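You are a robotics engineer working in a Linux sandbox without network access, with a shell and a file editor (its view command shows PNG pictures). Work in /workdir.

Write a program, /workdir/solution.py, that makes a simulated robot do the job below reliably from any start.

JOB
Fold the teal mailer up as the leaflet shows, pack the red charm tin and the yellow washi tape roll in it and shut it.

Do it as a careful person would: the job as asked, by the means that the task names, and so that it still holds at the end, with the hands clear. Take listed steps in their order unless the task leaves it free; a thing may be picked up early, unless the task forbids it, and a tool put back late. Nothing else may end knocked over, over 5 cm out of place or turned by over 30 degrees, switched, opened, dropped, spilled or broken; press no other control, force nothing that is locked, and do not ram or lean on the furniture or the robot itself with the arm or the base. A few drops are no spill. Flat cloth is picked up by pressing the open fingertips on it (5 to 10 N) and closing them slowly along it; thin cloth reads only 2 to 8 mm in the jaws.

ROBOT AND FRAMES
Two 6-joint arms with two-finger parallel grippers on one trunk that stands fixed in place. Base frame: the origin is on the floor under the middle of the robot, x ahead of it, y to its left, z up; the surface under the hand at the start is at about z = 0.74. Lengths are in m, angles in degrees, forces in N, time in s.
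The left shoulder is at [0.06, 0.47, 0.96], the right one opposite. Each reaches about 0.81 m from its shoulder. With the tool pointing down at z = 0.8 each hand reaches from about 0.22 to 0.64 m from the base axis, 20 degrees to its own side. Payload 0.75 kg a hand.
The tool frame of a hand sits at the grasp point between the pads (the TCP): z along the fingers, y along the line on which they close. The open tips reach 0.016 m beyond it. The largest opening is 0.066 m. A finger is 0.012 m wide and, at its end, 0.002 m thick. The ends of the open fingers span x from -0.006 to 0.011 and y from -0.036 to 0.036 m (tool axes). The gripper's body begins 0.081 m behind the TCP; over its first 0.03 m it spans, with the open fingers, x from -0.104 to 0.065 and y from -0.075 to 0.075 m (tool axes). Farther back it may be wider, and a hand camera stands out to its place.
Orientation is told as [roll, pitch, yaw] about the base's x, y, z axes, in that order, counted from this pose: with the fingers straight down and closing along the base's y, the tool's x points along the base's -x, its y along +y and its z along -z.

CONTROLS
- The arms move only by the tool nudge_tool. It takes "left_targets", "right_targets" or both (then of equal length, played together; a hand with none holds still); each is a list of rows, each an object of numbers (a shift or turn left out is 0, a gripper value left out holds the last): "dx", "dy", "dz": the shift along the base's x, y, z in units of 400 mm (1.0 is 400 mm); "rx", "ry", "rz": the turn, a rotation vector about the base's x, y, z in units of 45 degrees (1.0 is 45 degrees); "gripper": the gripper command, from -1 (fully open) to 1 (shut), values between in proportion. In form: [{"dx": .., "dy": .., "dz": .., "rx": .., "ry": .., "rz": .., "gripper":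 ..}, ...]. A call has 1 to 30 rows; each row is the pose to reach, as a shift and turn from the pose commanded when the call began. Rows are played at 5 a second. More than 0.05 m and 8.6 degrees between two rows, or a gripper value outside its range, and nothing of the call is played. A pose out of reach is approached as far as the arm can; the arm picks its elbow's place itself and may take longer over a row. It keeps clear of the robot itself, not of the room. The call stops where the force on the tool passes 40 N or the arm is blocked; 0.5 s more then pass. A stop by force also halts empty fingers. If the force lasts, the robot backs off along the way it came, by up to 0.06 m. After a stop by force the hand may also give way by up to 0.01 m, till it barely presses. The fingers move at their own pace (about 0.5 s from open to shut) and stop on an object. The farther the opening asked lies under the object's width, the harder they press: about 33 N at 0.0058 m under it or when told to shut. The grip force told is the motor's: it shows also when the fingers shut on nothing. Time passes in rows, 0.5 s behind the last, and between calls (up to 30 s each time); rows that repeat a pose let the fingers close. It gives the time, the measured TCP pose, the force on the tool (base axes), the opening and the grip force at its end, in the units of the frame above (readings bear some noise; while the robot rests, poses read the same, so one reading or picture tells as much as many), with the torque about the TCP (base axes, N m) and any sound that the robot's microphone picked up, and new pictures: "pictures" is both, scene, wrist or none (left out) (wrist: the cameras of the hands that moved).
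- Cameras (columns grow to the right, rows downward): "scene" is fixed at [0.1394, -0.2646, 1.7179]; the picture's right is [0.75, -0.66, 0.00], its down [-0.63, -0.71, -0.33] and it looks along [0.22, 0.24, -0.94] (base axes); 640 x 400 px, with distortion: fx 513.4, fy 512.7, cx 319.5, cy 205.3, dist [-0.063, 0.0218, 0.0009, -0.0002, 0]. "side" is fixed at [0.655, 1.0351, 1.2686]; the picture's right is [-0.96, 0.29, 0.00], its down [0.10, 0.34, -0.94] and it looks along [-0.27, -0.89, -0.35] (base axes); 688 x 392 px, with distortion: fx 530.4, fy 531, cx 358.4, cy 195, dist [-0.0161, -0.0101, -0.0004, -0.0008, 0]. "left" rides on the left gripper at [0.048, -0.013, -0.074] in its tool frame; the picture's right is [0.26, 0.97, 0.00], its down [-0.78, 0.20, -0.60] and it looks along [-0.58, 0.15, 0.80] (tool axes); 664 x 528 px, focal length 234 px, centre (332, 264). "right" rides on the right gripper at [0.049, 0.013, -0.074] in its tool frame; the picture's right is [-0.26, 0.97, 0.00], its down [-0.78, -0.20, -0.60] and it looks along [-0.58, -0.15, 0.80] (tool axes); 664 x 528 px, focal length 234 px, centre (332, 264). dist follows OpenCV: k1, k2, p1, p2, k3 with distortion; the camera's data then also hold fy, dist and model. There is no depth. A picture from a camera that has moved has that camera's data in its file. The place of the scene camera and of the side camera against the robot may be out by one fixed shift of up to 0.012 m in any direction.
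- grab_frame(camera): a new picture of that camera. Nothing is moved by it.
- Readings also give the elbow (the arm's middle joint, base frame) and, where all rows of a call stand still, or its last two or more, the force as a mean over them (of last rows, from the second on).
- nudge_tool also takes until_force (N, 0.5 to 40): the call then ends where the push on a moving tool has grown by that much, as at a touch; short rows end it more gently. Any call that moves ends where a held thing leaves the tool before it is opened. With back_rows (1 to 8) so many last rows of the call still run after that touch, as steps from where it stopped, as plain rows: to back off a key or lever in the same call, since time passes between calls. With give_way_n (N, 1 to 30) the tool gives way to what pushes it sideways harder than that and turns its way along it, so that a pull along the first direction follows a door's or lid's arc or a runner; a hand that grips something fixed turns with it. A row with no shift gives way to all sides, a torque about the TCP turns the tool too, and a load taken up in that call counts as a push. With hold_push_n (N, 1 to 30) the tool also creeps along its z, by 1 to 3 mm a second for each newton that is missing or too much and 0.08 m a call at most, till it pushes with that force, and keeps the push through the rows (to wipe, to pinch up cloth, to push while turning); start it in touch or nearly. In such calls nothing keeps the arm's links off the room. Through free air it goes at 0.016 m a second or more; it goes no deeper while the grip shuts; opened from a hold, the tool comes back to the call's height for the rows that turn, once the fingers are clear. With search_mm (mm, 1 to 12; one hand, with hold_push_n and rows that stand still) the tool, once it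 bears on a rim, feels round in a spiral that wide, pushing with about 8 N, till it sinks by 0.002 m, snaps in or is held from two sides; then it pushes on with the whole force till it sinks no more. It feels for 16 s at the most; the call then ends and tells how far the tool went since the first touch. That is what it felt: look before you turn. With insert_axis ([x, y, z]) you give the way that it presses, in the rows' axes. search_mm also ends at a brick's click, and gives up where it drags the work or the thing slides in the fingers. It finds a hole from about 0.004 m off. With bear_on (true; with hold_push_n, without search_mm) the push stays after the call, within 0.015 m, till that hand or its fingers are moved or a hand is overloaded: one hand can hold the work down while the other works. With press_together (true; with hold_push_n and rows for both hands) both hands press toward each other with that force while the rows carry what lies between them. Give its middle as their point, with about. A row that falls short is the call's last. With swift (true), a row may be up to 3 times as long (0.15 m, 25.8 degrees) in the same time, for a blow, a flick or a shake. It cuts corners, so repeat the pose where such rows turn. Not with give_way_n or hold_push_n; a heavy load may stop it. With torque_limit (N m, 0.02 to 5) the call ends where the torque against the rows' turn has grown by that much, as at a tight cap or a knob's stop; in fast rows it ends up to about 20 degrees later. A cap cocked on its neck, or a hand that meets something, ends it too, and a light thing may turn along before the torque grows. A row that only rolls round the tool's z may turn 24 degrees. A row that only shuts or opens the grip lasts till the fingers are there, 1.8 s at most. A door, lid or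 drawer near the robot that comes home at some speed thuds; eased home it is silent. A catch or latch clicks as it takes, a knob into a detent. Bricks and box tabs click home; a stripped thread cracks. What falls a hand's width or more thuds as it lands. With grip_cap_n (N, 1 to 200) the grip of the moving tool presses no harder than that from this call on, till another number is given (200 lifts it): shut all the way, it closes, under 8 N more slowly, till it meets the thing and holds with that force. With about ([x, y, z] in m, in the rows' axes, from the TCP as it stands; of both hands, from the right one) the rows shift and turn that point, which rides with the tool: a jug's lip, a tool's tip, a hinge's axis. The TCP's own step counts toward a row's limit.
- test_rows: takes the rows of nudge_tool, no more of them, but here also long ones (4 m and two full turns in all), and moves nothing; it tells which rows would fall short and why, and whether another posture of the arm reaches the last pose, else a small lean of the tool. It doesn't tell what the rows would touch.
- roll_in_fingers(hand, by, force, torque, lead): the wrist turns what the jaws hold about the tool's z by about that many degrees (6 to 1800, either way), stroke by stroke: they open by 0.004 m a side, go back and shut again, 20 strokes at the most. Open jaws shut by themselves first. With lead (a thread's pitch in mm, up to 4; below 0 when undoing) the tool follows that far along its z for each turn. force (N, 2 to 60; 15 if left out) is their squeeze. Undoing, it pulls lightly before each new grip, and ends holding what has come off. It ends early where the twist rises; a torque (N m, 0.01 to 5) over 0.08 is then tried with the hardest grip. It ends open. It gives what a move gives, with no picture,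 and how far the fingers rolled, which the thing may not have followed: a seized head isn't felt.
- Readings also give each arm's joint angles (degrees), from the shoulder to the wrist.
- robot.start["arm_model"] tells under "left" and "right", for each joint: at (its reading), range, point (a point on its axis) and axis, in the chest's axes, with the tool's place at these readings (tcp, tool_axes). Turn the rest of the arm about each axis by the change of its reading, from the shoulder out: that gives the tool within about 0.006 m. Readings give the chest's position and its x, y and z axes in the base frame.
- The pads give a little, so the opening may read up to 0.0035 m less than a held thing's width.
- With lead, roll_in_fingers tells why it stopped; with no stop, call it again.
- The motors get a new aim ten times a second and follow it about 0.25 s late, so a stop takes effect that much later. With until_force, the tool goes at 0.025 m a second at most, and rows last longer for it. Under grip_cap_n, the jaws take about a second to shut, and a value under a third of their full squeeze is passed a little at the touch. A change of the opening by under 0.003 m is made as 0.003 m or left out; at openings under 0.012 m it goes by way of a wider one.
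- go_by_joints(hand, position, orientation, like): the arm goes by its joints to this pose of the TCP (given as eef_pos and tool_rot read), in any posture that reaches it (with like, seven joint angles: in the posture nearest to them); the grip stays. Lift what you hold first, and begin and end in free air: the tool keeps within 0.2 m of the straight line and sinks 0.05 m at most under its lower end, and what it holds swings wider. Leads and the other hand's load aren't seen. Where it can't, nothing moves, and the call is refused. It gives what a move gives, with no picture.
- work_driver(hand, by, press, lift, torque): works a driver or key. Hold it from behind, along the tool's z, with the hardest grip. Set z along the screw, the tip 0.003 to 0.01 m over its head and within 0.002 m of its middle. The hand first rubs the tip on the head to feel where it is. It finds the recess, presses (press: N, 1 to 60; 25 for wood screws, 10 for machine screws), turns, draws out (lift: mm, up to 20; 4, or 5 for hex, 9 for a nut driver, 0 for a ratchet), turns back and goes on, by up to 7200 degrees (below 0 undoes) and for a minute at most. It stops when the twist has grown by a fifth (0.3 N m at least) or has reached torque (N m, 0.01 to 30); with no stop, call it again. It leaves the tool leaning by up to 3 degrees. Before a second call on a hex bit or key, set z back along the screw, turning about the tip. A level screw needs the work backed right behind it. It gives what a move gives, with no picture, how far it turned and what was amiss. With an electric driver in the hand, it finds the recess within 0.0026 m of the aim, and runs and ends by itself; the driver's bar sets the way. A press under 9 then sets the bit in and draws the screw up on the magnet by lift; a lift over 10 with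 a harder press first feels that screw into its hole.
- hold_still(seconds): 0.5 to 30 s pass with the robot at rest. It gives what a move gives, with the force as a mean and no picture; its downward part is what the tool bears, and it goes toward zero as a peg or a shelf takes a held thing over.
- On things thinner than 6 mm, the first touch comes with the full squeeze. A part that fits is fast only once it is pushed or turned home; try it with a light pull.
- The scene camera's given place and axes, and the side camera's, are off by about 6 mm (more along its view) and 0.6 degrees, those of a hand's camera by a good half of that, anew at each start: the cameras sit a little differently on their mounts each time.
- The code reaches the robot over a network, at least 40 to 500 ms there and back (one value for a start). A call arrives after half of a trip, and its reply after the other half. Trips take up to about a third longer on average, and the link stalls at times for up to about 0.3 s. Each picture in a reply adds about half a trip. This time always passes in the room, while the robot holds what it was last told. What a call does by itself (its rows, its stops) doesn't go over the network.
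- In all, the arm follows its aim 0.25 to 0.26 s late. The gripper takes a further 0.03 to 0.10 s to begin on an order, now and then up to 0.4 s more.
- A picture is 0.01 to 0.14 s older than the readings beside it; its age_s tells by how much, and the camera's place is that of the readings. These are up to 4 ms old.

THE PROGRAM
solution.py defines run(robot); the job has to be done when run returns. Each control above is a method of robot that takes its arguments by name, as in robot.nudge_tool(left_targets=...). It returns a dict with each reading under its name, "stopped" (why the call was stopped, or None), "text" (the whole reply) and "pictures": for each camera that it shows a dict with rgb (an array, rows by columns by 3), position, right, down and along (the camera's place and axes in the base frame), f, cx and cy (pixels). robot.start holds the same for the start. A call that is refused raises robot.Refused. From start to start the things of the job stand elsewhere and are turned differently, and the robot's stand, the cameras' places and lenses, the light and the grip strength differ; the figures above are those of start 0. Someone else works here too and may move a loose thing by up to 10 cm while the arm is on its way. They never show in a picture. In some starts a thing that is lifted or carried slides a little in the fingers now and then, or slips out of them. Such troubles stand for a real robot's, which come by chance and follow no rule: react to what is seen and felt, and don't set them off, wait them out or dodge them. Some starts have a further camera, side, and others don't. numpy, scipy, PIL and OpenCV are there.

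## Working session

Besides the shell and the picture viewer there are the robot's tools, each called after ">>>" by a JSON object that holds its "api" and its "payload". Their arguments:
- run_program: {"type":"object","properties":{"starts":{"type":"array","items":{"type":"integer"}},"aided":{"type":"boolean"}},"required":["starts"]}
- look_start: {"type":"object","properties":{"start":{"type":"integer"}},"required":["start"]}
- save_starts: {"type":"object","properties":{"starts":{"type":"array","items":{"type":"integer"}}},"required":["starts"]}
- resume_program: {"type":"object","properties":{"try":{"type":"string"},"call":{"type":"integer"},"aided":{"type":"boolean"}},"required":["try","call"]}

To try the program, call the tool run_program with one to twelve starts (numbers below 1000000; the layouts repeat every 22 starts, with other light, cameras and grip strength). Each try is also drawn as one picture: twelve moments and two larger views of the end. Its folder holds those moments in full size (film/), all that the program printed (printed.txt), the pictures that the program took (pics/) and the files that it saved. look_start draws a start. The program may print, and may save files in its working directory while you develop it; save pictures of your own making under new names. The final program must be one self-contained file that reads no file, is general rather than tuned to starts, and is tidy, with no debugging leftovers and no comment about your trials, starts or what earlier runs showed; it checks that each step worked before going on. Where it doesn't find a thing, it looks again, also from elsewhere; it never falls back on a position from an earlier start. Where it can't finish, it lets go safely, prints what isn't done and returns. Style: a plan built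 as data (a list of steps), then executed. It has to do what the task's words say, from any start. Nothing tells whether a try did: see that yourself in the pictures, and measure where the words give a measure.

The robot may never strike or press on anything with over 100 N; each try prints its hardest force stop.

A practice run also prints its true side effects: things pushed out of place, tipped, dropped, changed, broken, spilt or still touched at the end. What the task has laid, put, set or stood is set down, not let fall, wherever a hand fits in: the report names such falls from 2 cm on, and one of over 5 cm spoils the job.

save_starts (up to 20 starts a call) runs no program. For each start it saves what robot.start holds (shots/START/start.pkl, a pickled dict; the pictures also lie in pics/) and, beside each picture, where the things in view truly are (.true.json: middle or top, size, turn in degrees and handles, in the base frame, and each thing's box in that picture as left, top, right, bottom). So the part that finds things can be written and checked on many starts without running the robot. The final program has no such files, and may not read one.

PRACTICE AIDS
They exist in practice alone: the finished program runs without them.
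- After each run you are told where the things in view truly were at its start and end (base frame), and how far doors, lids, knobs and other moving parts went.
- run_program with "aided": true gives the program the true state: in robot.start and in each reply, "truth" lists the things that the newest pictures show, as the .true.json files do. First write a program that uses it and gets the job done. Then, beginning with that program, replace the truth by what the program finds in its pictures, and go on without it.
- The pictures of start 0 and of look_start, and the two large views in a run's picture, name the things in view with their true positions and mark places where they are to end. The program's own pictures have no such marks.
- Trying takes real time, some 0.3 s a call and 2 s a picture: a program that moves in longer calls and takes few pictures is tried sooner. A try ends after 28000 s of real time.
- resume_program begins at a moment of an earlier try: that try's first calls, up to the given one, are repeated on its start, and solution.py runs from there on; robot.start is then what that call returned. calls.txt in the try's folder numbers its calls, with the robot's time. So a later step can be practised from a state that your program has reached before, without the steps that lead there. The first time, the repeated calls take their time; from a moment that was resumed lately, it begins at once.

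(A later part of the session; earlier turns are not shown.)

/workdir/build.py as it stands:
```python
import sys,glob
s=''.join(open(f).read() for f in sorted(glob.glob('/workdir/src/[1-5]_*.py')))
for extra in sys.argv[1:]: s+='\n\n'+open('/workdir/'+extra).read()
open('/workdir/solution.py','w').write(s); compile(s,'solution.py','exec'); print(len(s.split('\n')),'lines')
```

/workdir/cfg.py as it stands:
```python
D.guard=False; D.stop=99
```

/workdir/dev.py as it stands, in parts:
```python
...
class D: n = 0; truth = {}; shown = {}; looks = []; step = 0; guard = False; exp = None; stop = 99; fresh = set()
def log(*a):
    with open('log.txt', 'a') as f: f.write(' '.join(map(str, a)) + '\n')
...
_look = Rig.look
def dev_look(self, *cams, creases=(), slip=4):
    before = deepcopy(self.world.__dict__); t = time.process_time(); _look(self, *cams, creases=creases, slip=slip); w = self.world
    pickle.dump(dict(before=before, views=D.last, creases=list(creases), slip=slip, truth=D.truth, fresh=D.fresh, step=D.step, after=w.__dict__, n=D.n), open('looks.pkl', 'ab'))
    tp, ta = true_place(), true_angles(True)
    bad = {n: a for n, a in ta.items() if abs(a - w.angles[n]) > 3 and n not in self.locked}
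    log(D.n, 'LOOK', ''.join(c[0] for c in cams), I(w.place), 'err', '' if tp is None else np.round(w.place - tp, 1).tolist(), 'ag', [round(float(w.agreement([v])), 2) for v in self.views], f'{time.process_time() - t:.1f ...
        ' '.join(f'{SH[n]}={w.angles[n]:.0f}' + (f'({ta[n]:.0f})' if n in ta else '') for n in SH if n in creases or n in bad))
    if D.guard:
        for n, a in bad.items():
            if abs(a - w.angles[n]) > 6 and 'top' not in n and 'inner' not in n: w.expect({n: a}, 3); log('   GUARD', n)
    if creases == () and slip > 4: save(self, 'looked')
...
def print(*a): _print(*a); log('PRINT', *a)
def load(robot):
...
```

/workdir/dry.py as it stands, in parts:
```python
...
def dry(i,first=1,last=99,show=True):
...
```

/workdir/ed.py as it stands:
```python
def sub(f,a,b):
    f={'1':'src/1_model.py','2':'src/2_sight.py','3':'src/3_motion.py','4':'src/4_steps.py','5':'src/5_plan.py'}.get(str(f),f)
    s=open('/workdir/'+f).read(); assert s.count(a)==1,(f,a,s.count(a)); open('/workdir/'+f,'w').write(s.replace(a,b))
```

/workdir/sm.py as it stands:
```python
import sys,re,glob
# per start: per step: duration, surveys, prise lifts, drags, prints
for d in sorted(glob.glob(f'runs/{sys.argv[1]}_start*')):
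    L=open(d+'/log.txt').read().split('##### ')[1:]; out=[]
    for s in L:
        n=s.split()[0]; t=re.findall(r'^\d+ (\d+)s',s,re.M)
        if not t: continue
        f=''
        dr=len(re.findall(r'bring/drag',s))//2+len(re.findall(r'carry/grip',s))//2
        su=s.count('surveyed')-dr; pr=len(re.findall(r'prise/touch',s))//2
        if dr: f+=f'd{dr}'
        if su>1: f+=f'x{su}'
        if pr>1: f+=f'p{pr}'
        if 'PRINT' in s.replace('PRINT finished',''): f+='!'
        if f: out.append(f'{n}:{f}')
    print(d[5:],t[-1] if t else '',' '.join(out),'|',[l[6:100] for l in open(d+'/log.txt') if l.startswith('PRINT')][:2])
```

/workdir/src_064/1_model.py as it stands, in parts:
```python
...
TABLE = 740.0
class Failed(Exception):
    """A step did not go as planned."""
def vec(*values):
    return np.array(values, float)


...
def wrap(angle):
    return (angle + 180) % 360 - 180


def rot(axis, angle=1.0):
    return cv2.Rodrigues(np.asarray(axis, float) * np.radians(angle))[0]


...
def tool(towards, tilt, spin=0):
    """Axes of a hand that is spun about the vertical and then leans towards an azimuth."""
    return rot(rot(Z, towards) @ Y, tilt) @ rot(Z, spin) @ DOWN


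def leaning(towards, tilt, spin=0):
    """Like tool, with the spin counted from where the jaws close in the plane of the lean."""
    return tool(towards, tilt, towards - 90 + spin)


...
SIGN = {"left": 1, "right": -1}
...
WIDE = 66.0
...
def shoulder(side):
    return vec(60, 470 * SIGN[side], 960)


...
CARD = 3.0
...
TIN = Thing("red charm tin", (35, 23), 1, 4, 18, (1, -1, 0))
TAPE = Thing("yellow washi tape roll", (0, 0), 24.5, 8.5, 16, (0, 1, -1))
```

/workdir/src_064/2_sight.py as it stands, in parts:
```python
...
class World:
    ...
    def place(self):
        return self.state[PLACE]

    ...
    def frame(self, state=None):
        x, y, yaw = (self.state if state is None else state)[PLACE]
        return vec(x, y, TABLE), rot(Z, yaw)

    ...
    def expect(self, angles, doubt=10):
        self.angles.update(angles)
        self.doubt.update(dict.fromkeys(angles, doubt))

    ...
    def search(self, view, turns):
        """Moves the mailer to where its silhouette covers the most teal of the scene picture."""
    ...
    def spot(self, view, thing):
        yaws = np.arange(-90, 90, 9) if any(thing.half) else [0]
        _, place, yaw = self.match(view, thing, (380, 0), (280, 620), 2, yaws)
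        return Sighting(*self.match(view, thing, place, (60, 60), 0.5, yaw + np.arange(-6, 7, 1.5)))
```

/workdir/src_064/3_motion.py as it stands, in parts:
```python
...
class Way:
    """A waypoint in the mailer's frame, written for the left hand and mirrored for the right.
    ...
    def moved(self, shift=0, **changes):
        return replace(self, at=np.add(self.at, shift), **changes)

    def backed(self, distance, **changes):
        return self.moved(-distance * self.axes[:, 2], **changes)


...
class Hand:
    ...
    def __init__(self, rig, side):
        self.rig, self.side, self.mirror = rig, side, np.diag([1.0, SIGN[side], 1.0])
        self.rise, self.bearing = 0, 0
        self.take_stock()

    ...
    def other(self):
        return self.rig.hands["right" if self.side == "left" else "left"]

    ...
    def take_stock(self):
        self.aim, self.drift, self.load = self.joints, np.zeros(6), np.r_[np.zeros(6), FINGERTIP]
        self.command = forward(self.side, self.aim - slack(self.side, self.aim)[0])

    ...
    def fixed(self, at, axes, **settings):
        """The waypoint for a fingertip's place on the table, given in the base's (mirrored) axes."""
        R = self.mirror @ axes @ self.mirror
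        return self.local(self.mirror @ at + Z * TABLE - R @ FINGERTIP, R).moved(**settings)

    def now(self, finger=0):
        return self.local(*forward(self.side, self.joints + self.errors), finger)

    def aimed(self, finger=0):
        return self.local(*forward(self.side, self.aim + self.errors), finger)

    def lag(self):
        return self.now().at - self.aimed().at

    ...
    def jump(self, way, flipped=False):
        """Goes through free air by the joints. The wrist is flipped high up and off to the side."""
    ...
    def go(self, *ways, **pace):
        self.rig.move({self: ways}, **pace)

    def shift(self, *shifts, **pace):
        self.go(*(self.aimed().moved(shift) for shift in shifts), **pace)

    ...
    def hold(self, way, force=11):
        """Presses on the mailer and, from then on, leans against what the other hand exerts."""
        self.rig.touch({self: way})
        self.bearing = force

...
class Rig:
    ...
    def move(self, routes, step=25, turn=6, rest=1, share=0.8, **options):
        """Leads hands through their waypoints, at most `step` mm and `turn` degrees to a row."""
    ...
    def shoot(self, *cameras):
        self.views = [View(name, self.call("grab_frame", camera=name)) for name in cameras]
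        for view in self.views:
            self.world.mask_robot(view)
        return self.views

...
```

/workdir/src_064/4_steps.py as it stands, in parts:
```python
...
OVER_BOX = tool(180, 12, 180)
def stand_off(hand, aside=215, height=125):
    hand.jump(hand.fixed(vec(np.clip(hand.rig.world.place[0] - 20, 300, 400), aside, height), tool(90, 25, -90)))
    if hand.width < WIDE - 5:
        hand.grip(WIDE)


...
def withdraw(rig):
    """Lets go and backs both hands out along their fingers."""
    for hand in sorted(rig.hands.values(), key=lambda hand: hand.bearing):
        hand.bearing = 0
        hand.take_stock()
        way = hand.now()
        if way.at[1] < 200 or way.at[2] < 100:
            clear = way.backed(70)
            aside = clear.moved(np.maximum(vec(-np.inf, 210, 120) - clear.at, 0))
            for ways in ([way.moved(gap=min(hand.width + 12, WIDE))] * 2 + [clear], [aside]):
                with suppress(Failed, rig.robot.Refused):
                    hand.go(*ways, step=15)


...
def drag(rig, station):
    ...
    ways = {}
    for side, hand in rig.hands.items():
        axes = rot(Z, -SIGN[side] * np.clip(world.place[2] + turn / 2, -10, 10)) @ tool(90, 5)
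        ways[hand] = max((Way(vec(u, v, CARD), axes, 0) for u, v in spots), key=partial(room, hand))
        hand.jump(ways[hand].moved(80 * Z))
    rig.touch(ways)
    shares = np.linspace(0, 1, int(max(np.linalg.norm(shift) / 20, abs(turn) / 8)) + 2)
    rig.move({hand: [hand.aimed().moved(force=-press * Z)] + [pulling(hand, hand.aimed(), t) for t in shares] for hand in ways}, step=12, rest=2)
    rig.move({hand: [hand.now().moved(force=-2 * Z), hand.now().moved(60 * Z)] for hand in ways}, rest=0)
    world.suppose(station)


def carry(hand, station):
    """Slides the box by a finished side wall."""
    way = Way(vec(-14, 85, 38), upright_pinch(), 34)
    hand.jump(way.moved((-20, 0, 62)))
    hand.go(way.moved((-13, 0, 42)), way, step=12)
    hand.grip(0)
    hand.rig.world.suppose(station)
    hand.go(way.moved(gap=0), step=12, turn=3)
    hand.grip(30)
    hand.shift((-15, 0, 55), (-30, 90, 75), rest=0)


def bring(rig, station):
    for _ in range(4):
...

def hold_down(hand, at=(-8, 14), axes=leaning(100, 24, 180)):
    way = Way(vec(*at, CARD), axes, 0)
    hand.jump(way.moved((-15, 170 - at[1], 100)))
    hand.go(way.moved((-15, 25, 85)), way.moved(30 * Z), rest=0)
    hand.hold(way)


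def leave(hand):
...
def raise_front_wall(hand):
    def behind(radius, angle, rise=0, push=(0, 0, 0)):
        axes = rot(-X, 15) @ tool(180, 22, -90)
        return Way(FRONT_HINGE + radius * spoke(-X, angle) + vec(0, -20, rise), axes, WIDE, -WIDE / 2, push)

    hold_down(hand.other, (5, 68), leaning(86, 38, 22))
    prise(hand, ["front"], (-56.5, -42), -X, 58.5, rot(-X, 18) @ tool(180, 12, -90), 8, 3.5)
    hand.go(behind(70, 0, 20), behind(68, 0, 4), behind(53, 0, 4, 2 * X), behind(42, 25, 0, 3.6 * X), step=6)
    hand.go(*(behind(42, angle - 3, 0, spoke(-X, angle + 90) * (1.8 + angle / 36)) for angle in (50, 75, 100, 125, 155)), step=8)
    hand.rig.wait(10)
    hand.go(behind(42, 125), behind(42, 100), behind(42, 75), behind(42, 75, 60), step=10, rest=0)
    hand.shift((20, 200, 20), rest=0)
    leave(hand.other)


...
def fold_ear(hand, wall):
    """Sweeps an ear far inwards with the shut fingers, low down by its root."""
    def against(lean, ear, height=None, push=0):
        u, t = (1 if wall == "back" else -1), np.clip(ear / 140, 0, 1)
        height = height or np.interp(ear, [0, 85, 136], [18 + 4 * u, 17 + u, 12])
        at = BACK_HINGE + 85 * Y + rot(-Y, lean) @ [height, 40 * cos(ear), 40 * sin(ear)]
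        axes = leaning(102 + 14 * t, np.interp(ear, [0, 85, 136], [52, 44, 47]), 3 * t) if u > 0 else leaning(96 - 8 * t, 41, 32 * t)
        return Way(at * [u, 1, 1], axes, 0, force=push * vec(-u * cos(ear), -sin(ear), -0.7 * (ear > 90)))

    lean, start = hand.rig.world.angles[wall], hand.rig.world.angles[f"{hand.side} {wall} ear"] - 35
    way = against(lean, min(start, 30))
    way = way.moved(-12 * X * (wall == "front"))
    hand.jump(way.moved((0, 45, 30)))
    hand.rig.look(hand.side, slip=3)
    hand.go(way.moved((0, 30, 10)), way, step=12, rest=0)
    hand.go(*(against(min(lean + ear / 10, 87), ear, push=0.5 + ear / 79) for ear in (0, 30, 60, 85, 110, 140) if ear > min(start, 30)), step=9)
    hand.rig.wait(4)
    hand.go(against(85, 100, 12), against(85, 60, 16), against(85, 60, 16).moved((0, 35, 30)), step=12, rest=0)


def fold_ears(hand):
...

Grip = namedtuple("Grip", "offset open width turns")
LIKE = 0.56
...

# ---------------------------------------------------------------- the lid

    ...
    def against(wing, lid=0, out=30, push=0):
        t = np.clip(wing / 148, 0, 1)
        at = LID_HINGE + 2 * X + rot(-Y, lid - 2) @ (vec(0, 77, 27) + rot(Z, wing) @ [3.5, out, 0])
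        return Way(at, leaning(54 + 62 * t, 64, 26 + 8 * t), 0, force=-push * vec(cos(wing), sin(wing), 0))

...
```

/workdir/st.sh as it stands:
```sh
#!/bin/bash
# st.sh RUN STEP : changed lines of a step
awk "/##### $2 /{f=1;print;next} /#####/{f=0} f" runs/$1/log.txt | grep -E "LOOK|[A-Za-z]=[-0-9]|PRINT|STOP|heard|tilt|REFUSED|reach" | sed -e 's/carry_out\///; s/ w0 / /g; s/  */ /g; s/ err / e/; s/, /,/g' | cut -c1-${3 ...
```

```bash
cd /workdir; for s in 19 7 13 10 5 0; do awk '/##### 10/,/##### 12/' runs/064_start$s/log.txt | python3 -c "
import sys,re
L=sys.stdin.read().split('\n'); st={}
for i,l in enumerate(L):
    if 'LOOK' not in l: st.update(re.findall(r'(\w+)=(-?\d+)',l))
    if 'latch_side/grip' in l and ' w8' in l and 'latch_side/grip' in L[i+1]:
        look=[x for x in L[i-3:i] if 'LOOK' in x][0]; e=eval(re.search(r'err (\[.*?\])',look)[1]); d=[int(x) for x in l.split('|')[1].split()[0].split(',')]
        c='L' if ' l:' in l else 'R'
        print('$s',c,'drift',round(d[0]+e[0]),'errx',e[0],'|',' '.join(k+'='+st.get(k,'?') for k in ('F','B','t'+c,'i'+c)),'|',re.sub(r'\s+',' ',L[i+2].split('latch_side')[1]))
"; done; ./st.sh 064_start5 11 | sed -n '14,50p' | cut -c1-110
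```

```text
19 L drift 8 errx -0.5 | F=? B=86 tL=70 iL=110 |  l:e(0,-1,-3) w9 20N | 9,-2,-1 | B=88 tL=81 iL=99 heard: click, click 
19 R drift 0 errx -1.0 | F=? B=88 tR=81 iR=99 |  r:e(0,-1,-3) w9 14N | 1,1,0 | F=89 
7 L drift 1 errx 6.7 | F=87 B=86 tL=70 iL=110 |  l:e(-1,1,-5) w9 12N | -5,3,1 | tL=81 iL=99 heard: click, click 
7 R drift 1 errx 6.1 | F=89 B=89 tR=82 iR=98 |  r:e(1,0,-7) w9 13N | -4,0,1 | Lid=-0 
13 L drift 0 errx 0.4 | F=88 B=83 tL=70 iL=110 |  l:e(-1,0,-8) w9 12N | 0,-2,0 | B=87 tL=81 iL=99 heard: click, click 
13 R drift 0 errx 0.2 | F=88 B=87 tR=80 iR=100 |  r:e(0,-1,-5) w9 18N | 1,2,1 | tR=82 
10 L drift 0 errx -0.8 | F=? B=86 tL=70 iL=110 |  l:e(0,0,-7) w9 12N | 1,4,0 | tL=82 iL=99 heard: click, click 
10 R drift 0 errx 0.2 | F=88 B=88 tR=80 iR=99 |  r:e(0,0,-6) w9 13N | 0,4,0 | tR=82 
5 L drift 0 errx -0.8 | F=84 B=84 tL=70 iL=110 |  l:e(-1,0,-7) w9 12N | 1,-4,-1 | F=88 B=87 Lid=-0 tL=80 iL=100 heard: click, click 
5 R drift 10 errx -0.2 | F=88 B=87 tR=70 iR=110 |  r:e(1,0,3) w8 31N | 10,-2,0 | 
5 R drift 0 errx 0.5 | F=88 B=87 tR=76 iR=103 |  r:e(-1,1,-6) w9 11N | 0,-2,0 | tR=82 iR=99 heard: click, click 
0 L drift 6 errx -4.6 | F=86 B=85 tL=69 iL=111 |  l:e(0,0,1) w8 21N | 11,-1,0 | oL=90 
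0 L drift 5 errx -4.4 | F=86 B=83 tL=70 iL=110 |  l:e(1,-1,2) w8 22N | 9,-4,0 | 
0 L drift 0 errx -4.1 | F=86 B=83 tL=70 iL=111 |  l:e(-1,0,-4) w9 15N | 4,-3,1 | F=87 B=87 tL=81 iL=99 heard: click, click 
0 R drift -1 errx -3.8 | F=87 B=87 tR=70 iR=109 |  r:e(0,0,-5) w9 12N | 4,-1,-1 | B=89 tR=82 iR=98 heard: click, click 
347 646s roll_side/rolling l:e(0,-3,0) 19N r:e(1,2,-2) w57 11N | 2,-1,0 | eRF=95 tR=99 iR=24 
350 653s roll_side/rolling r:e(-2,-1,0) w46 7N | 7,3,-4 | eRF=93 iR=39 
351 655s roll_side/rolling r:e(-2,0,-1) w36 8N | 8,0,-2 | eRB=90 iR=52 
352 656s roll_side/rolling r:e(-2,-2,2) w28 11N | 8,1,-2 | eRF=91 iR=61 
353 658s fold_side/latch_side r:e(1,-1,4) w19 3N | 10,2,-1 | tR=75 iR=96 STOP stopped in row 3 (right hand): t
355 661s fold_side/latch_side r:e(0,0,-3) w14 12N | 9,-1,0 | tR=72 iR=102 
356 662s fold_side/latch_side r:e(0,0,-2) w8 12N | 9,0,0 | tR=69 iR=111 
357 663s fold_side/latch_side r:e(-1,1,-2) w14 12N | 9,-2,0 | tR=72 iR=102 
358 LOOK r 427,-1,0 e[-0.2,1.7,0.3] ag [0.79] 0.3s Lid=3(-0) tR=90(72) iR=90(102)
359 665s fold_side/latch_side r:e(-4,0,-5) w14 9N | 8,-3,1 | iR=103 
360 667s latch_side/grip r:e(-2,1,-5) w8 10N | 10,-2,0 | tR=70 iR=110 
366 LOOK r 437,-1,1 e[-0.1,1.3,0.8] ag [0.84] 0.2s Lid=5(-0) tR=90(70) iR=90(109) wR=-6(0)
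368 680s fold_side/latch_side r:e(0,-1,-2) 29N | 0,-1,-1 | iR=108 
376 LOOK slr 435,-2,0 e[-1.0,2.6,0.5] ag [0.79,0.68,0.78] 3.4s oR=87(90) tR=83(70) iR=96(109)
379 701s carry/grip l:e(2,-2,2) w9 10N | 2,-6,0 | tL=92 iL=88 
388 LOOK slr 414,-2,0 e[-0.3,2.6,0.3] ag [0.73,0.78,0.76] 0.8s oR=87(90) tR=83(70) iR=96(109)
393 722s fold_side/latch_side r:e(0,0,1) w8 12N | 1,-1,0 | tR=74 iR=106 
394 723s fold_side/latch_side r:e(0,2,0) w15 8N | 1,-1,0 | tR=76 iR=103 
395 LOOK r 415,-2,0 e[0.5,1.3,0.4] ag [0.88] 0.2s B=85(88) Lid=3(-0) tR=90(76) iR=90(103)
399 729s fold_side/latch_side r:e(-1,1,-6) w9 11N | 0,-2,0 | tR=82 iR=99 heard: click,click 
401 732s latch_side/grip r:e(0,0,0) w14 2N | 0,-2,0 | F=89 B=89 
403 LOOK r 415,-3,0 e[0.1,1.3,0.5] ag [0.81] 0.3s Lid=4(-0) tR=90(82) iR=90(98) wR=-4(0)
405 740s fold_side/latch_side r:e(0,-1,-3) 22N | 0,-1,0 | tR=94 iR=86 
412 LOOK slr 414,-4,0 e[-0.3,2.0,-0.3] ag [0.76,0.81,0.79] 0.7s oR=90(90) tR=90(93) iR=90(86)
```

```bash
cd /workdir; cat > p_.py <<'EOF'
from ed import sub
# front prise harder
sub(4,'rot(-X, 18) @ tool(180, 12, -90), 8, 3.5)','rot(-X, 18) @ tool(180, 12, -90), 12, 5)')
sub(4,'def hold_down(hand, at=(-8, 14), axes=leaning(100, 24, 180)):','def hold_down(hand, at=(-8, 14), axes=leaning(100, 24, 180), force=11):')
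sub(4,'''    hand.hold(way)

''','''    hand.hold(way, force)

''')
sub(4,'hold_down(hand.other, (5, 68), leaning(86, 38, 22))','hold_down(hand.other, (5, 68), leaning(86, 38, 22), 12)')
# front ear
sub(4,"[18 + 4 * u, 17 + u, 12])","[16 + 6 * u, 15.5 + 2.5 * u, 12])")
sub(4,"else leaning(96 - 8 * t, 41, 32 * t)","else leaning(np.interp(ear, [0, 60, 140], [112, 98, 88]), 41, 32 * t)")
sub(4,'''against(85, 60, 16).moved((0, 35, 30)), step=12, rest=0)
''','''against(85, 60, 16).moved((0, 35, 30)), step=12, rest=0)
    hand.rig.world.expect({f"{hand.side} {wall} ear": 86})
''')
# latch: lean less when off-centre
sub(4,'''    hand.grip(0)
    hand.grip(0, squeeze=9)
    way = hand.now()
    hand.go(way.moved(force=-7 * Z), way.moved(-3 * Z, force=-10 * Z), step=3, rest=3)
    hand.go(hand.now())
''','''    hand.grip(0)
    rig.look(side, slip=8)
    hand.grip(0, squeeze=9)
    way = hand.now()
    upright = rot(Y, np.clip(0.7 * (-7 - way.at[0]), 0, 10)) @ way.axes
    hand.go(way.moved(force=-7 * Z), way.moved(-3 * Z, axes=upright, force=-10 * Z), step=3, turn=3, rest=3)
    hand.go(hand.now())
''')
# drag: make up for lag
sub(4,'''    rig.move({hand: [hand.now().moved(force=-2 * Z), hand''','''    rig.move({hand: [hand.aimed().moved(hand.lag() * [-0.8, -0.8, 0], force=hand.frame()[1].T @ hand.load[:3])] for hand in ways}, step=6, rest=2)
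    rig.move({hand: [hand.now().moved(force=-2 * Z), hand''')
# withdraw
sub(4,'''    """Lets go and backs both hands out along their fingers."""
    for hand in sorted(rig.hands.values(), key=lambda hand: hand.bearing):
        hand.bearing = 0
        hand.take_stock()
        way = hand.now()
        if way.at[1] < 200 or way.at[2] < 100:
            clear = way.backed(70)
            aside = clear.moved(np.maximum(vec(-np.inf, 210, 120) - clear.at, 0))
            for ways in ([way.moved(gap=min(hand.width + 12, WIDE))] * 2 + [clear], [aside]):
''','''    """Lowers what is carried, lets go, and backs both hands out along their fingers."""
    for hand in sorted(rig.hands.values(), key=lambda hand: hand.bearing):
        if hand.carrying:
            with suppress(Failed, rig.robot.Refused):
                hand.shift((8 - hand.aimed().at[2]) * Z, step=5, until_force=10)
        hand.take_stock()
        way = hand.now()
        loose = way.moved(12 * Z) if hand.bearing else way.moved(gap=min(hand.width + 12, WIDE))
        hand.bearing, hand.carrying = 0, False
        if way.at[1] < 200 or way.at[2] < 100:
            clear = loose.backed(70)
            aside = clear.moved(np.maximum(vec(-np.inf, 210, 120) - clear.at, 0))
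            for ways in ([loose, loose, clear], [aside]):
''')
sub(3,"        self.rise, self.bearing = 0, 0\n","        self.rise, self.bearing, self.carrying = 0, 0, False\n")
s=open('/workdir/src/4_steps.py').read()
a=s.index('Grip = namedtuple'); b=s.index('# ---------------------------------------------------------------- the lid')
s=s[:a]+'''Grip = namedtuple("Grip", "offset open width")
LIKE = 0.56
PLACES_IN_BOX = {TIN: vec(4, -22, CARD), TAPE: vec(4, 43, CARD)}
GRIPS = {TIN: Grip(0, WIDE, 48), TAPE: Grip(20, 26, 9)}
PARKING = vec(370, 355, 5)


def find(rig, thing):
    """Looks for a thing in the last pictures, then from over one part of the table after another."""
    vantages = [(hand, at) for at in ((330, 300, 170), (380, 150, 240), (400, 400, 170), (300, 200, 200)) for hand in rig.hands.values()]
    views = rig.views
    for hand, at in vantages:
        seen = max(rig.world.spot(view, thing) for view in views)
        if seen.likeness > LIKE:
            return seen
        hand.jump(hand.fixed(vec(*at), tool(90, 5, -20)))
        views = rig.shoot("scene", hand.side)
        stand_off(hand)
    raise Failed(f"the {thing.name} is nowhere to be seen")


def grasp(hand, thing, middle, spin):
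    """The grip on a thing whose middle is given in the base's mirrored axes."""
    grip, turn = GRIPS[thing], rot(Z, spin)
    return hand.fixed(middle - turn @ Y * grip.offset, turn @ OVER_BOX, gap=grip.open)


def spin_for(hand, thing, seen):
    """The least spin about the vertical that suits the thing and that the wrist's range allows."""
    x, y = (vec(*seen.place, 0) - shoulder(hand.side))[:2] * [1, SIGN[hand.side]]
    least = 16 + np.degrees(np.arctan2(y, x))
    return least + (SIGN[hand.side] * seen.yaw - least) % 180 if any(thing.half) else max(least, 0)


def check_held(hand, thing):
    hand.carrying = -5 < hand.width - GRIPS[thing].width < 8
    if not hand.carrying:
        raise Failed(f"the {thing.name} is not in the fingers")


def fetch(rig, thing):
    """Hovers over the thing until it is seen to lie where expected, grips it, and takes it, just above
    the table, to the parking place, where the hand has room to turn it square."""
    seen = find(rig, thing)
    for _ in range(5):
        hand = rig.hands["left" if seen.place[1] > 0 else "right"]
        spin = spin_for(hand, thing, seen)
        hand.jump(grasp(hand, thing, hand.mirror @ vec(*seen.place, 65), spin))
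        earlier, seen = seen, rig.world.spot(rig.shoot(hand.side)[0], thing)
        if seen.likeness < LIKE:
            stand_off(hand)
            seen = find(rig, thing)
        elif np.linalg.norm(np.subtract(seen.place, earlier.place)) < 12:
            break
    else:
        raise Failed(f"the {thing.name} does not stay where it is seen")
    spin += wrap(2 * SIGN[hand.side] * (seen.yaw - earlier.yaw)) / 2 * any(thing.half)
    middle = hand.mirror @ vec(*seen.place, 5)
    way = grasp(hand, thing, middle, spin)
    hand.go(way.moved(30 * Z), way, step=10, turn=8, rest=2)
    hand.grip(0)
    check_held(hand, thing)
    route = [grasp(hand, thing, middle + (PARKING - middle) * t, spin + (5 - spin) * t) for t in np.linspace(0, 1, 5)]
    hand.go(*(way.moved(10 * Z, gap=None) for way in route), step=20, turn=7, rest=0)
    check_held(hand, thing)
    return hand


def set_down(hand, thing, way):
    check_held(hand, thing)
    hand.go(way.moved(10 * Z), way.moved(force=-2 * Z), step=10, rest=2)
    hand.grip(hand.width + 10)
    hand.carrying = False


def is_clear(thing, rig):
    return abs(find(rig, thing).place[1]) > 315


def clear_away(thing, rig):
    hand = fetch(rig, thing)
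    set_down(hand, thing, hand.aimed().moved(-10 * Z))
    hand.shift(60 * Z, rest=0)


def is_packed(thing, rig):
    origin, R = rig.world.frame()
    return (np.abs(R.T @ (vec(*find(rig, thing).place, TABLE) - origin))[:2] < (35, 60)).all()


def pack(thing, rig):
    hand = fetch(rig, thing)
    rig.look("scene", hand.other.side, slip=2)
    way = Way(hand.mirror @ PLACES_IN_BOX[thing] + vec(0, -GRIPS[thing].offset, 5.5), OVER_BOX)
    beside = replace(way, at=vec(-8, 160, 15))
    hand.go(beside, step=25, rest=0)
    check_held(hand, thing)
    hand.go(beside.moved(62 * Z), way.moved((-8, 0, 69)), way.moved(15 * Z), step=25, rest=0)
    set_down(hand, thing, way)
    hand.go(way.moved((-5, 0, 30)), way.moved((-18, 0, 85)), way.moved((-30, 170, 95)), step=15, rest=0)


'''+s[b:]
open('/workdir/src/4_steps.py','w').write(s)
sub('dev.py',"t = time.process_time(); _look(self, *cams, creases=creases, slip=slip); w = self.world\n","t = time.process_time(); err = None\n    try: _look(self, *cams, creases=creases, slip=slip)\n    except Failed as e: err = e\n    w = self.world\n")
sub('dev.py',"    if D.guard:\n","    if err: log('   POOR FIT'); raise err\n    if D.guard:\n")
EOF
python3 p_.py; sed -n '60,120p' dry.py
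```

```text
    def nudge_tool(s,grip_cap_n=0,**kw):
        for k,rows in kw.items():
            h=k[:-8]; a=np.array([[0]*6]+[[r[x] for x in ('dx','dy','dz','rx','ry','rz')] for r in rows])
            dp=np.linalg.norm(np.diff(a[:,:3],axis=0),axis=1).max()*400; Rs=[rot(x*45) for x in a[:,3:]]; da=max(np.linalg.norm(turn_between(x,y)) for x,y in zip(Rs,Rs[1:]))
            if dp>45 or da>8.3: s.note('rows',-da,f'{dp:.0f}mm {da:.1f}deg')
        for i in range(len(rows)):
            for k,rows in kw.items():
                h=k[:-8]; s.q[h]=TRACE[h][i]
                if 'gripper' in rows[i]: s.w[h]=(1-rows[i]['gripper'])*33
                if i%3==2 or i==len(rows)-1: s.check(h,s.q[h],False)
        s.t+=len(rows)/5+0.8; return s.reply()
    def hold_still(s,seconds): s.t+=seconds; return s.reply()
TRACE={}; rows0=Hand.rows
def rows(self,targets):
    q=self.aim; TRACE[self.side]=[]
    for t in targets: q=inverse(self.side,t.p,t.R,q); TRACE[self.side].append(q)
    return rows0(self,targets)
Hand.rows=rows
def look(self,*cams,creases=(),slip=0): self.robot.t+=0.8*len(cams)
Rig.look=look; Rig.shoot=lambda self,*c:[None]*len(c)
AT={}
World.spot=lambda self,v,th: Sighting(1,*AT[th])
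def check_held(hand,thing):
    p,R=forward(hand.side,hand.aim); AT[thing]=(tuple((p+R@(FINGERTIP+hand.mirror@Y*GRIPS[thing].offset))[:2]),0)
def dry(i,first=1,last=99,show=True):
    r=pickle.load(open(f'/workdir/shots/{i}/start.pkl','rb')); T={x['name']:x for f in glob.glob(f'/workdir/shots/{i}/pics/*.true.json') for x in json.load(open(f))['things']}
    f=Fake(r); rig=f.rig=Rig(f); m=T['teal mailer']; rig.world.state[PLACE]=*np.array(m['centre'][:2])*1000,m['yaw']+90; rig.views=[None]
    for th in (TIN,TAPE): AT[th]=(tuple(np.array(T[th.name]['centre'][:2])*1000),T[th.name]['yaw'])
    for h in rig.hands.values(): h.jump(h.fixed(vec(320, 290, 200), tool(90, 15, -90)))
    for k,st in enumerate(PLAN[1:last],1):
        if k<first:
            rig.world.expect(st.folds)
            if st.station is not None: rig.world.suppose(st.station)
            if k==first-1: survey(rig); f.seen={}
            continue
        if 'out of the way' in st.name and st.done(rig): continue
        f.after=st.folds; t=f.t
        if st.station is not None: bring(rig,st.station)
        st.act(rig); rig.world.expect(st.folds); survey(rig)
        if show: print(k,st.name,round(f.t-t))
        for (wh,kind),(v,txt) in f.seen.items(): print('   ','' if show else i,wh.replace('dry/','').replace('<module>/',''),kind,round(v),txt)
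        f.seen={}
    return f.t
if __name__=='__main__':
    print(dry(*map(int,sys.argv[1:])))
```

```bash
cd /workdir; python3 build.py dev.py cfg.py; export OMP_NUM_THREADS=1; cat > dry2.py <<'EOF'
import sys; sys.argv=sys.argv[:1]+sys.argv[1:]
exec(open('/workdir/dry.py').read().split("if __name__")[0])
for i in map(int,sys.argv[1:]):
    dry(i,2,4,False); dry(i,12,14,False) if 1 else 0
EOF
(timeout 500 python3 dry2.py 0 1 2 3 4 5 6 7 8 9 10 > v/d1.txt 2>&1 &  timeout 500 python3 dry2.py 11 12 13 14 15 16 17 18 19 20 21 > v/d2.txt 2>&1; wait); cat v/d1.txt v/d2.txt | cut -c1-110 | head -50; timeout 200 python3 dry.py 19 6 12 | cut -c1-120
```

```text
1557 lines
    2 pack/fetch J l panel 14 rail left wing
    3 pack/fetch r panel -1 motor right wing
    5 pack/fetch J r panel 9 fing right wing
    5 pack/fetch r panel 5 neck right wing
    7 pack/fetch r panel 4 motor right wing
    10 pack/fetch J r panel 9 motor right wing
    10 pack/fetch r panel 3 motor right wing
    16 pack/fetch J r panel -1 motor lid
    16 pack/fetch r panel -1 motor right wing
    17 pack/fetch J l panel 1 fing left wing
    17 pack/fetch l panel 3 rail left wing
6 raise the front wall 91
     bring/drag J l panel 8 fing left wing
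     bring/drag J r panel 8 fing right wing
     bring/drag l panel -1 rail left wing
     bring/drag r panel -1 rail right wing
     raise_front_wall/hold_down l panel 5 motor left wing
7 fold the right ears in 56
     fold_ears/fold_ear J r panel 7 fing right front ear
8 fold the left ears in 56
     fold_ears/fold_ear J l panel 6 fing left front ear
9 straighten the walls 42
     straighten_walls arms 19 
10 roll the left side wall in 100
     roll_side/rolling l panel 2 motor left wing
     roll_side/leave arms 20 
     fold_side/latch_side l panel 4 motor left wing
11 roll the right side wall in 100
     raise_side/hold_down l panel 6 rail left top
     raise_side/prise l panel 6 rail left top
     fold_side/raise_side l panel 6 rail left top
     fold_side/roll_side l panel 6 rail left top
     roll_side/rolling l panel 6 rail left top
     roll_side/rolling r panel 2 motor right wing
     roll_side/leave arms 20 
     fold_side/latch_side r panel 4 motor right wing
455.7053174292306
```

```bash
cd /workdir; python3 - <<'EOF'
import sys; sys.path.insert(0,'/workdir')
from ed import sub
sub(4,"    hand.jump(way.moved((0, 45, 30)))\n    hand.rig.look","    hand.jump(way.moved((0, 55, 36)))\n    hand.rig.look")
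sub(4,"against(85, 60, 16).moved((0, 35, 30)), step=12","against(85, 60, 16).moved((0, 45, 36)), step=12")
EOF
python3 build.py dev.py cfg.py; export OMP_NUM_THREADS=1; timeout 200 python3 dry.py 19 7 9 | cut -c1-120; timeout 400 python3 smoke.py 1 2>&1 | tail -5
```

```text
1557 lines
7 fold the right ears in 57
8 fold the left ears in 57
125.39861685026297
tip the back wall up: the right back ear would not come off the table
raise the front wall: the front would not come off the table
roll the left side wall in: the left inner would not come off the table
roll the right side wall in: the right inner would not come off the table
finished
```

>>> {"api": "run_program", "payload": {"starts": [0,3,16,1,2,4,6,8,9,11], "aided": true}}

```text
start 0: the program ran to its end; ended at 984 s after 503 calls; force stops 0; side effects: none; picture: runs/066_start0/film.png
truly, at the start (base frame, m): teal mailer middle [0.265, -0.062, 0.741], turned -81.0 degrees; red charm tin middle [0.362, -0.361, 0.749], turned -57.0 degrees; teal mailer inside top [0.269, -0.061, 0.743], turned -81.0 degrees; yellow washi tape roll middle [0.327, 0.247, 0.748], turned -96.0 degrees; teal mailer left back ear middle [0.332, 0.059, 0.741], turned to 0.0 degrees (shut 90.0, open 0.0); teal mailer left lid wing middle [0.42, 0.061, 0.741], turned to 0.0 degrees (shut 90.0, open 0.0); teal mailer left wall top middle [0.243, 0.087, 0.741], turned to 0.0 degrees (shut 90.0, open 0.0); teal mailer left inner wall middle [0.238, 0.119, 0.741], turned to 0.0 degrees (shut 90.0, open 0.0); teal mailer left outer wall middle [0.247, 0.055, 0.741], turned to -0.0 degrees (shut 90.0, open 0.0); teal mailer right back ear middle [0.365, -0.158, 0.741], turned to 0.0 degrees (shut 90.0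, open 0.0); teal mailer right wall top middle [0.287, -0.211, 0.741], turned to 0.0 degrees (shut 90.0, open 0.0); teal mailer right inner wall middle [0.292, -0.243, 0.741], turned to 0.0 degrees (shut 90.0, open 0.0); teal mailer right outer wall middle [0.282, -0.179, 0.741], turned to -0.0 degrees (shut 90.0, open 0.0); teal mailer back wall middle [0.35, -0.049, 0.741], turned to -0.0 degrees (shut 90.0, open 0.0); teal mailer right lid wing middle [0.449, -0.134, 0.741], turned to 0.0 degrees (shut 90.0, open 0.0); teal mailer lid middle [0.433, -0.037, 0.741], turned to -0.0 degrees (shut 90.0, open 0.0)
truly, at the end (base frame, m): teal mailer middle [0.35, -0.005, 0.741], turned -90.0 degrees; red charm tin middle [0.355, -0.03, 0.752], turned 0.0 degrees; teal mailer inside top [0.354, -0.005, 0.743], turned -90.0 degrees; yellow washi tape roll middle [0.352, 0.04, 0.751], turned -91.0 degrees; teal mailer right wall top middle [0.351, -0.091, 0.8], turned to 92.9 degrees (shut 90.0, open 0.0); teal mailer left wall top middle [0.35, 0.08, 0.801], turned to 89.7 degrees (shut 90.0, open 0.0); teal mailer right outer wall middle [0.351, -0.094, 0.771], turned to 89.5 degrees (shut 90.0, open 0.0); teal mailer right front ear middle [0.319, -0.091, 0.77], turned to 89.5 degrees (shut 90.0, open 0.0); teal mailer left outer wall middle [0.35, 0.083, 0.771], turned to 89.5 degrees (shut 90.0, open 0.0); teal mailer right inner wall middle [0.351, -0.087, 0.771], turned to 86.4 degrees (shut 90.0, open 0.0); teal mailer right lid wing middle [0.351, -0.082, 0.776], turned to 91.0 degrees (shut 90.0, open 0.0); teal mailer right back ear middle [0.382, -0.09, 0.769], turned to 89.5 degrees (shut 90.0, open 0.0); teal mailer left front ear middle [0.318, 0.08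, 0.77], turned to 89.5 degrees (shut 90.0, open 0.0); teal mailer left inner wall middle [0.35, 0.076, 0.772], turned to 89.6 degrees (shut 90.0, open 0.0); teal mailer left lid wing middle [0.35, 0.071, 0.777], turned to 91.9 degrees (shut 90.0, open 0.0); teal mailer left back ear middle [0.381, 0.08, 0.769], turned to 89.5 degrees (shut 90.0, open 0.0)
truly, parts that move: teal mailer left back ear turns from 90 (shut) to 0 (open) degrees: 0 at the start, -21.9 to 145 on the way, 89.5 at the end; teal mailer left lid wing turns from 90 (shut) to 0 (open) degrees: 0 at the start, 0 to 157 on the way, 91.9 at the end; teal mailer left wall top turns from 90 (shut) to 0 (open) degrees: 0 at the start, -0.7 to 95.9 on the way, 89.7 at the end; teal mailer left inner wall turns from 90 (shut) to 0 (open) degrees: 0 at the start, -0.1 to 112.1 on the way, 89.6 at the end; teal mailer left outer wall turns from 90 (shut) to 0 (open) degrees: -0 at the start, -0.1 to 91.8 on the way, 89.5 at the end; teal mailer right back ear turns from 90 (shut) to 0 (open) degrees: 0 at the start, -23.9 to 145.9 on the way, 89.5 at the end; teal mailer right wall top turns from 90 (shut) to 0 (open) degrees: 0 at the start, -0.5 to 98.3 on the way, 92.9 at the end; teal mailer right inner wall turns from 90 (shut) to 0 (open) degrees: 0 at the start, 0 to 106.4 on the way, 86.4 at the end
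finished

start 3: the program ran to its end; ended at 1011 s after 494 calls; force stops 0; side effects: none; picture: runs/066_start3/film.png
truly, at the start (base frame, m): teal mailer middle [0.296, 0.088, 0.741], turned -108.0 degrees; red charm tin middle [0.403, -0.215, 0.749], turned -123.0 degrees; teal mailer inside top [0.3, 0.087, 0.743], turned -108.0 degrees; yellow washi tape roll middle [0.453, 0.402, 0.748], turned -103.0 degrees; teal mailer left inner wall middle [0.351, 0.263, 0.741], turned to 0.0 degrees (shut 90.0, open 0.0); teal mailer left wall top middle [0.342, 0.232, 0.741], turned to 0.0 degrees (shut 90.0, open 0.0); teal mailer left outer wall middle [0.332, 0.201, 0.741], turned to -0.0 degrees (shut 90.0, open 0.0); teal mailer left back ear middle [0.41, 0.168, 0.741], turned to 0.0 degrees (shut 90.0, open 0.0); teal mailer right wall top middle [0.251, -0.055, 0.741], turned to 0.0 degrees (shut 90.0, open 0.0); teal mailer right outer wall middle [0.261, -0.024, 0.741], turned to -0.0 degrees (shut 90.0, open 0.0); teal mailer right inner wall middle [0.241, -0.086, 0.741], turned to 0.0 degrees (shut 90.0, open 0.0); teal mailer right back ear middle [0.344, -0.042, 0.741], turned to 0.0 degrees (shut 90.0, open 0.0); teal mailer left front ear middle [0.249, 0.219, 0.741], turned to -0.0 degrees (shut 90.0, open 0.0); teal mailer left lid wing middle [0.489, 0.131, 0.741], turned to 0.0 degrees (shut 90.0, open 0.0); teal mailer right front ear middle [0.183, 0.009, 0.741], turned to -0.0 degrees (shut 90.0, open 0.0); teal mailer right lid wing middle [0.43, -0.057, 0.741], turned to 0.0 degrees (shut 90.0, open 0.0)
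truly, at the end (base frame, m): teal mailer middle [0.348, -0.001, 0.741], turned -88.0 degrees; red charm tin middle [0.35, -0.026, 0.752], turned 1.0 degrees; teal mailer inside top [0.352, -0.001, 0.743], turned -88.0 degrees; yellow washi tape roll middle [0.346, 0.042, 0.751], turned -106.0 degrees; teal mailer right wall top middle [0.351, -0.087, 0.8], turned to 93.2 degrees (shut 90.0, open 0.0); teal mailer left wall top middle [0.345, 0.084, 0.8], turned to 90.6 degrees (shut 90.0, open 0.0); teal mailer right outer wall middle [0.351, -0.09, 0.771], turned to 89.5 degrees (shut 90.0, open 0.0); teal mailer left outer wall middle [0.345, 0.087, 0.771], turned to 89.5 degrees (shut 90.0, open 0.0); teal mailer right front ear middle [0.319, -0.088, 0.77], turned to 89.5 degrees (shut 90.0, open 0.0); teal mailer right inner wall middle [0.351, -0.083, 0.771], turned to 86.1 degrees (shut 90.0, open 0.0); teal mailer right lid wing middle [0.351, -0.078, 0.777], turned to 91.8 degrees (shut 90.0, open 0.0); teal mailer left inner wall middle [0.345, 0.08, 0.771], turned to 88.7 degrees (shut 90.0, open 0.0); teal mailer right back ear middle [0.382, -0.085, 0.769], turned to 89.5 degrees (shut 90.0, open 0.0); teal mailer left back ear middle [0.376, 0.085, 0.769], turned to 89.5 degrees (shut 90.0, open 0.0); teal mailer left front ear middle [0.313, 0.082, 0.77], turned to 89.5 degrees (shut 90.0, open 0.0); teal mailer left lid wing middle [0.346, 0.074, 0.777], turned to 94.3 degrees (shut 90.0, open 0.0)
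truly, parts that move: teal mailer left inner wall turns from 90 (shut) to 0 (open) degrees: 0 at the start, -0.1 to 111.6 on the way, 88.7 at the end; teal mailer left wall top turns from 90 (shut) to 0 (open) degrees: 0 at the start, -0.6 to 98.8 on the way, 90.6 at the end; teal mailer left outer wall turns from 90 (shut) to 0 (open) degrees: -0 at the start, -0.1 to 90.7 on the way, 89.5 at the end; teal mailer left back ear turns from 90 (shut) to 0 (open) degrees: 0 at the start, -22.1 to 150.3 on the way, 89.5 at the end; teal mailer right wall top turns from 90 (shut) to 0 (open) degrees: 0 at the start, -0.5 to 98.6 on the way, 93.2 at the end; teal mailer right outer wall turns from 90 (shut) to 0 (open) degrees: -0 at the start, -0.1 to 90.5 on the way, 89.5 at the end; teal mailer right inner wall turns from 90 (shut) to 0 (open) degrees: 0 at the start, 0 to 109.6 on the way, 86.1 at the end; teal mailer right back ear turns from 90 (shut) to 0 (open) degrees: 0 at the start, -23.6 to 146 on the way, 89.5 at the end
finished

start 16: the program ran to its end; ended at 1188 s after 625 calls; force stops 2, the hardest at 40 N; side effects: none; picture: runs/066_start16/film.png
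truly, at the start (base frame, m): teal mailer middle [0.349, 0.088, 0.741], turned -80.0 degrees; red charm tin middle [0.438, -0.181, 0.749], turned -80.0 degrees; teal mailer inside top [0.353, 0.089, 0.743], turned -80.0 degrees; yellow washi tape roll middle [0.427, 0.418, 0.748], turned -81.0 degrees; teal mailer right outer wall middle [0.37, -0.028, 0.741], turned to -0.0 degrees (shut 90.0, open 0.0); teal mailer right wall top middle [0.376, -0.061, 0.741], turned to 0.0 degrees (shut 90.0, open 0.0); teal mailer right inner wall middle [0.382, -0.092, 0.741], turned to 0.0 degrees (shut 90.0, open 0.0); teal mailer right front ear middle [0.285, -0.035, 0.741], turned to -0.0 degrees (shut 90.0, open 0.0); teal mailer right back ear middle [0.452, -0.005, 0.741], turned to 0.0 degrees (shut 90.0, open 0.0); teal mailer front wall middle [0.265, 0.073, 0.741], turned to 0.0 degrees (shut 90.0, open 0.0); teal mailer left lid wing middle [0.5, 0.215, 0.741], turned to 0.0 degrees (shut 90.0, open 0.0); teal mailer left back ear middle [0.413, 0.211, 0.741], turned to 0.0 degrees (shut 90.0, open 0.0); teal mailer left inner wall middle [0.317, 0.268, 0.741], turned to 0.0 degrees (shut 90.0, open 0.0); teal mailer back wall middle [0.434, 0.103, 0.741], turned to -0.0 degrees (shut 90.0, open 0.0); teal mailer left wall top middle [0.322, 0.236, 0.741], turned to 0.0 degrees (shut 90.0, open 0.0); teal mailer right lid wing middle [0.535, 0.021, 0.741], turned to 0.0 degrees (shut 90.0, open 0.0)
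truly, at the end (base frame, m): teal mailer middle [0.328, -0.007, 0.741], turned -87.0 degrees; red charm tin middle [0.334, -0.026, 0.752], turned 3.0 degrees; teal mailer inside top [0.332, -0.007, 0.743], turned -87.0 degrees; yellow washi tape roll middle [0.328, 0.04, 0.751], turned -84.0 degrees; teal mailer right wall top middle [0.332, -0.092, 0.8], turned to 93.2 degrees (shut 90.0, open 0.0); teal mailer left wall top middle [0.324, 0.078, 0.801], turned to 89.3 degrees (shut 90.0, open 0.0); teal mailer right lid wing middle [0.329, -0.083, 0.788], turned to 92.1 degrees (shut 90.0, open 0.0); teal mailer right outer wall middle [0.333, -0.095, 0.771], turned to 89.5 degrees (shut 90.0, open 0.0); teal mailer right front ear middle [0.301, -0.093, 0.77], turned to 89.5 degrees (shut 90.0, open 0.0); teal mailer right inner wall middle [0.332, -0.088, 0.771], turned to 86.1 degrees (shut 90.0, open 0.0); teal mailer right back ear middle [0.364, -0.09, 0.769], turned to 89.5 degrees (shut 90.0, open 0.0); teal mailer left outer wall middle [0.324, 0.082, 0.771], turned to 89.5 degrees (shut 90.0, open 0.0); teal mailer left lid wing middle [0.322, 0.068, 0.788], turned to 94.8 degrees (shut 90.0, open 0.0); teal mailer left front ear middle [0.292, 0.077, 0.77], turned to 89.5 degrees (shut 90.0, open 0.0); teal mailer left inner wall middle [0.324, 0.074, 0.772], turned to 90.0 degrees (shut 90.0, open 0.0); teal mailer left back ear middle [0.355, 0.08, 0.769], turned to 89.5 degrees (shut 90.0, open 0.0)
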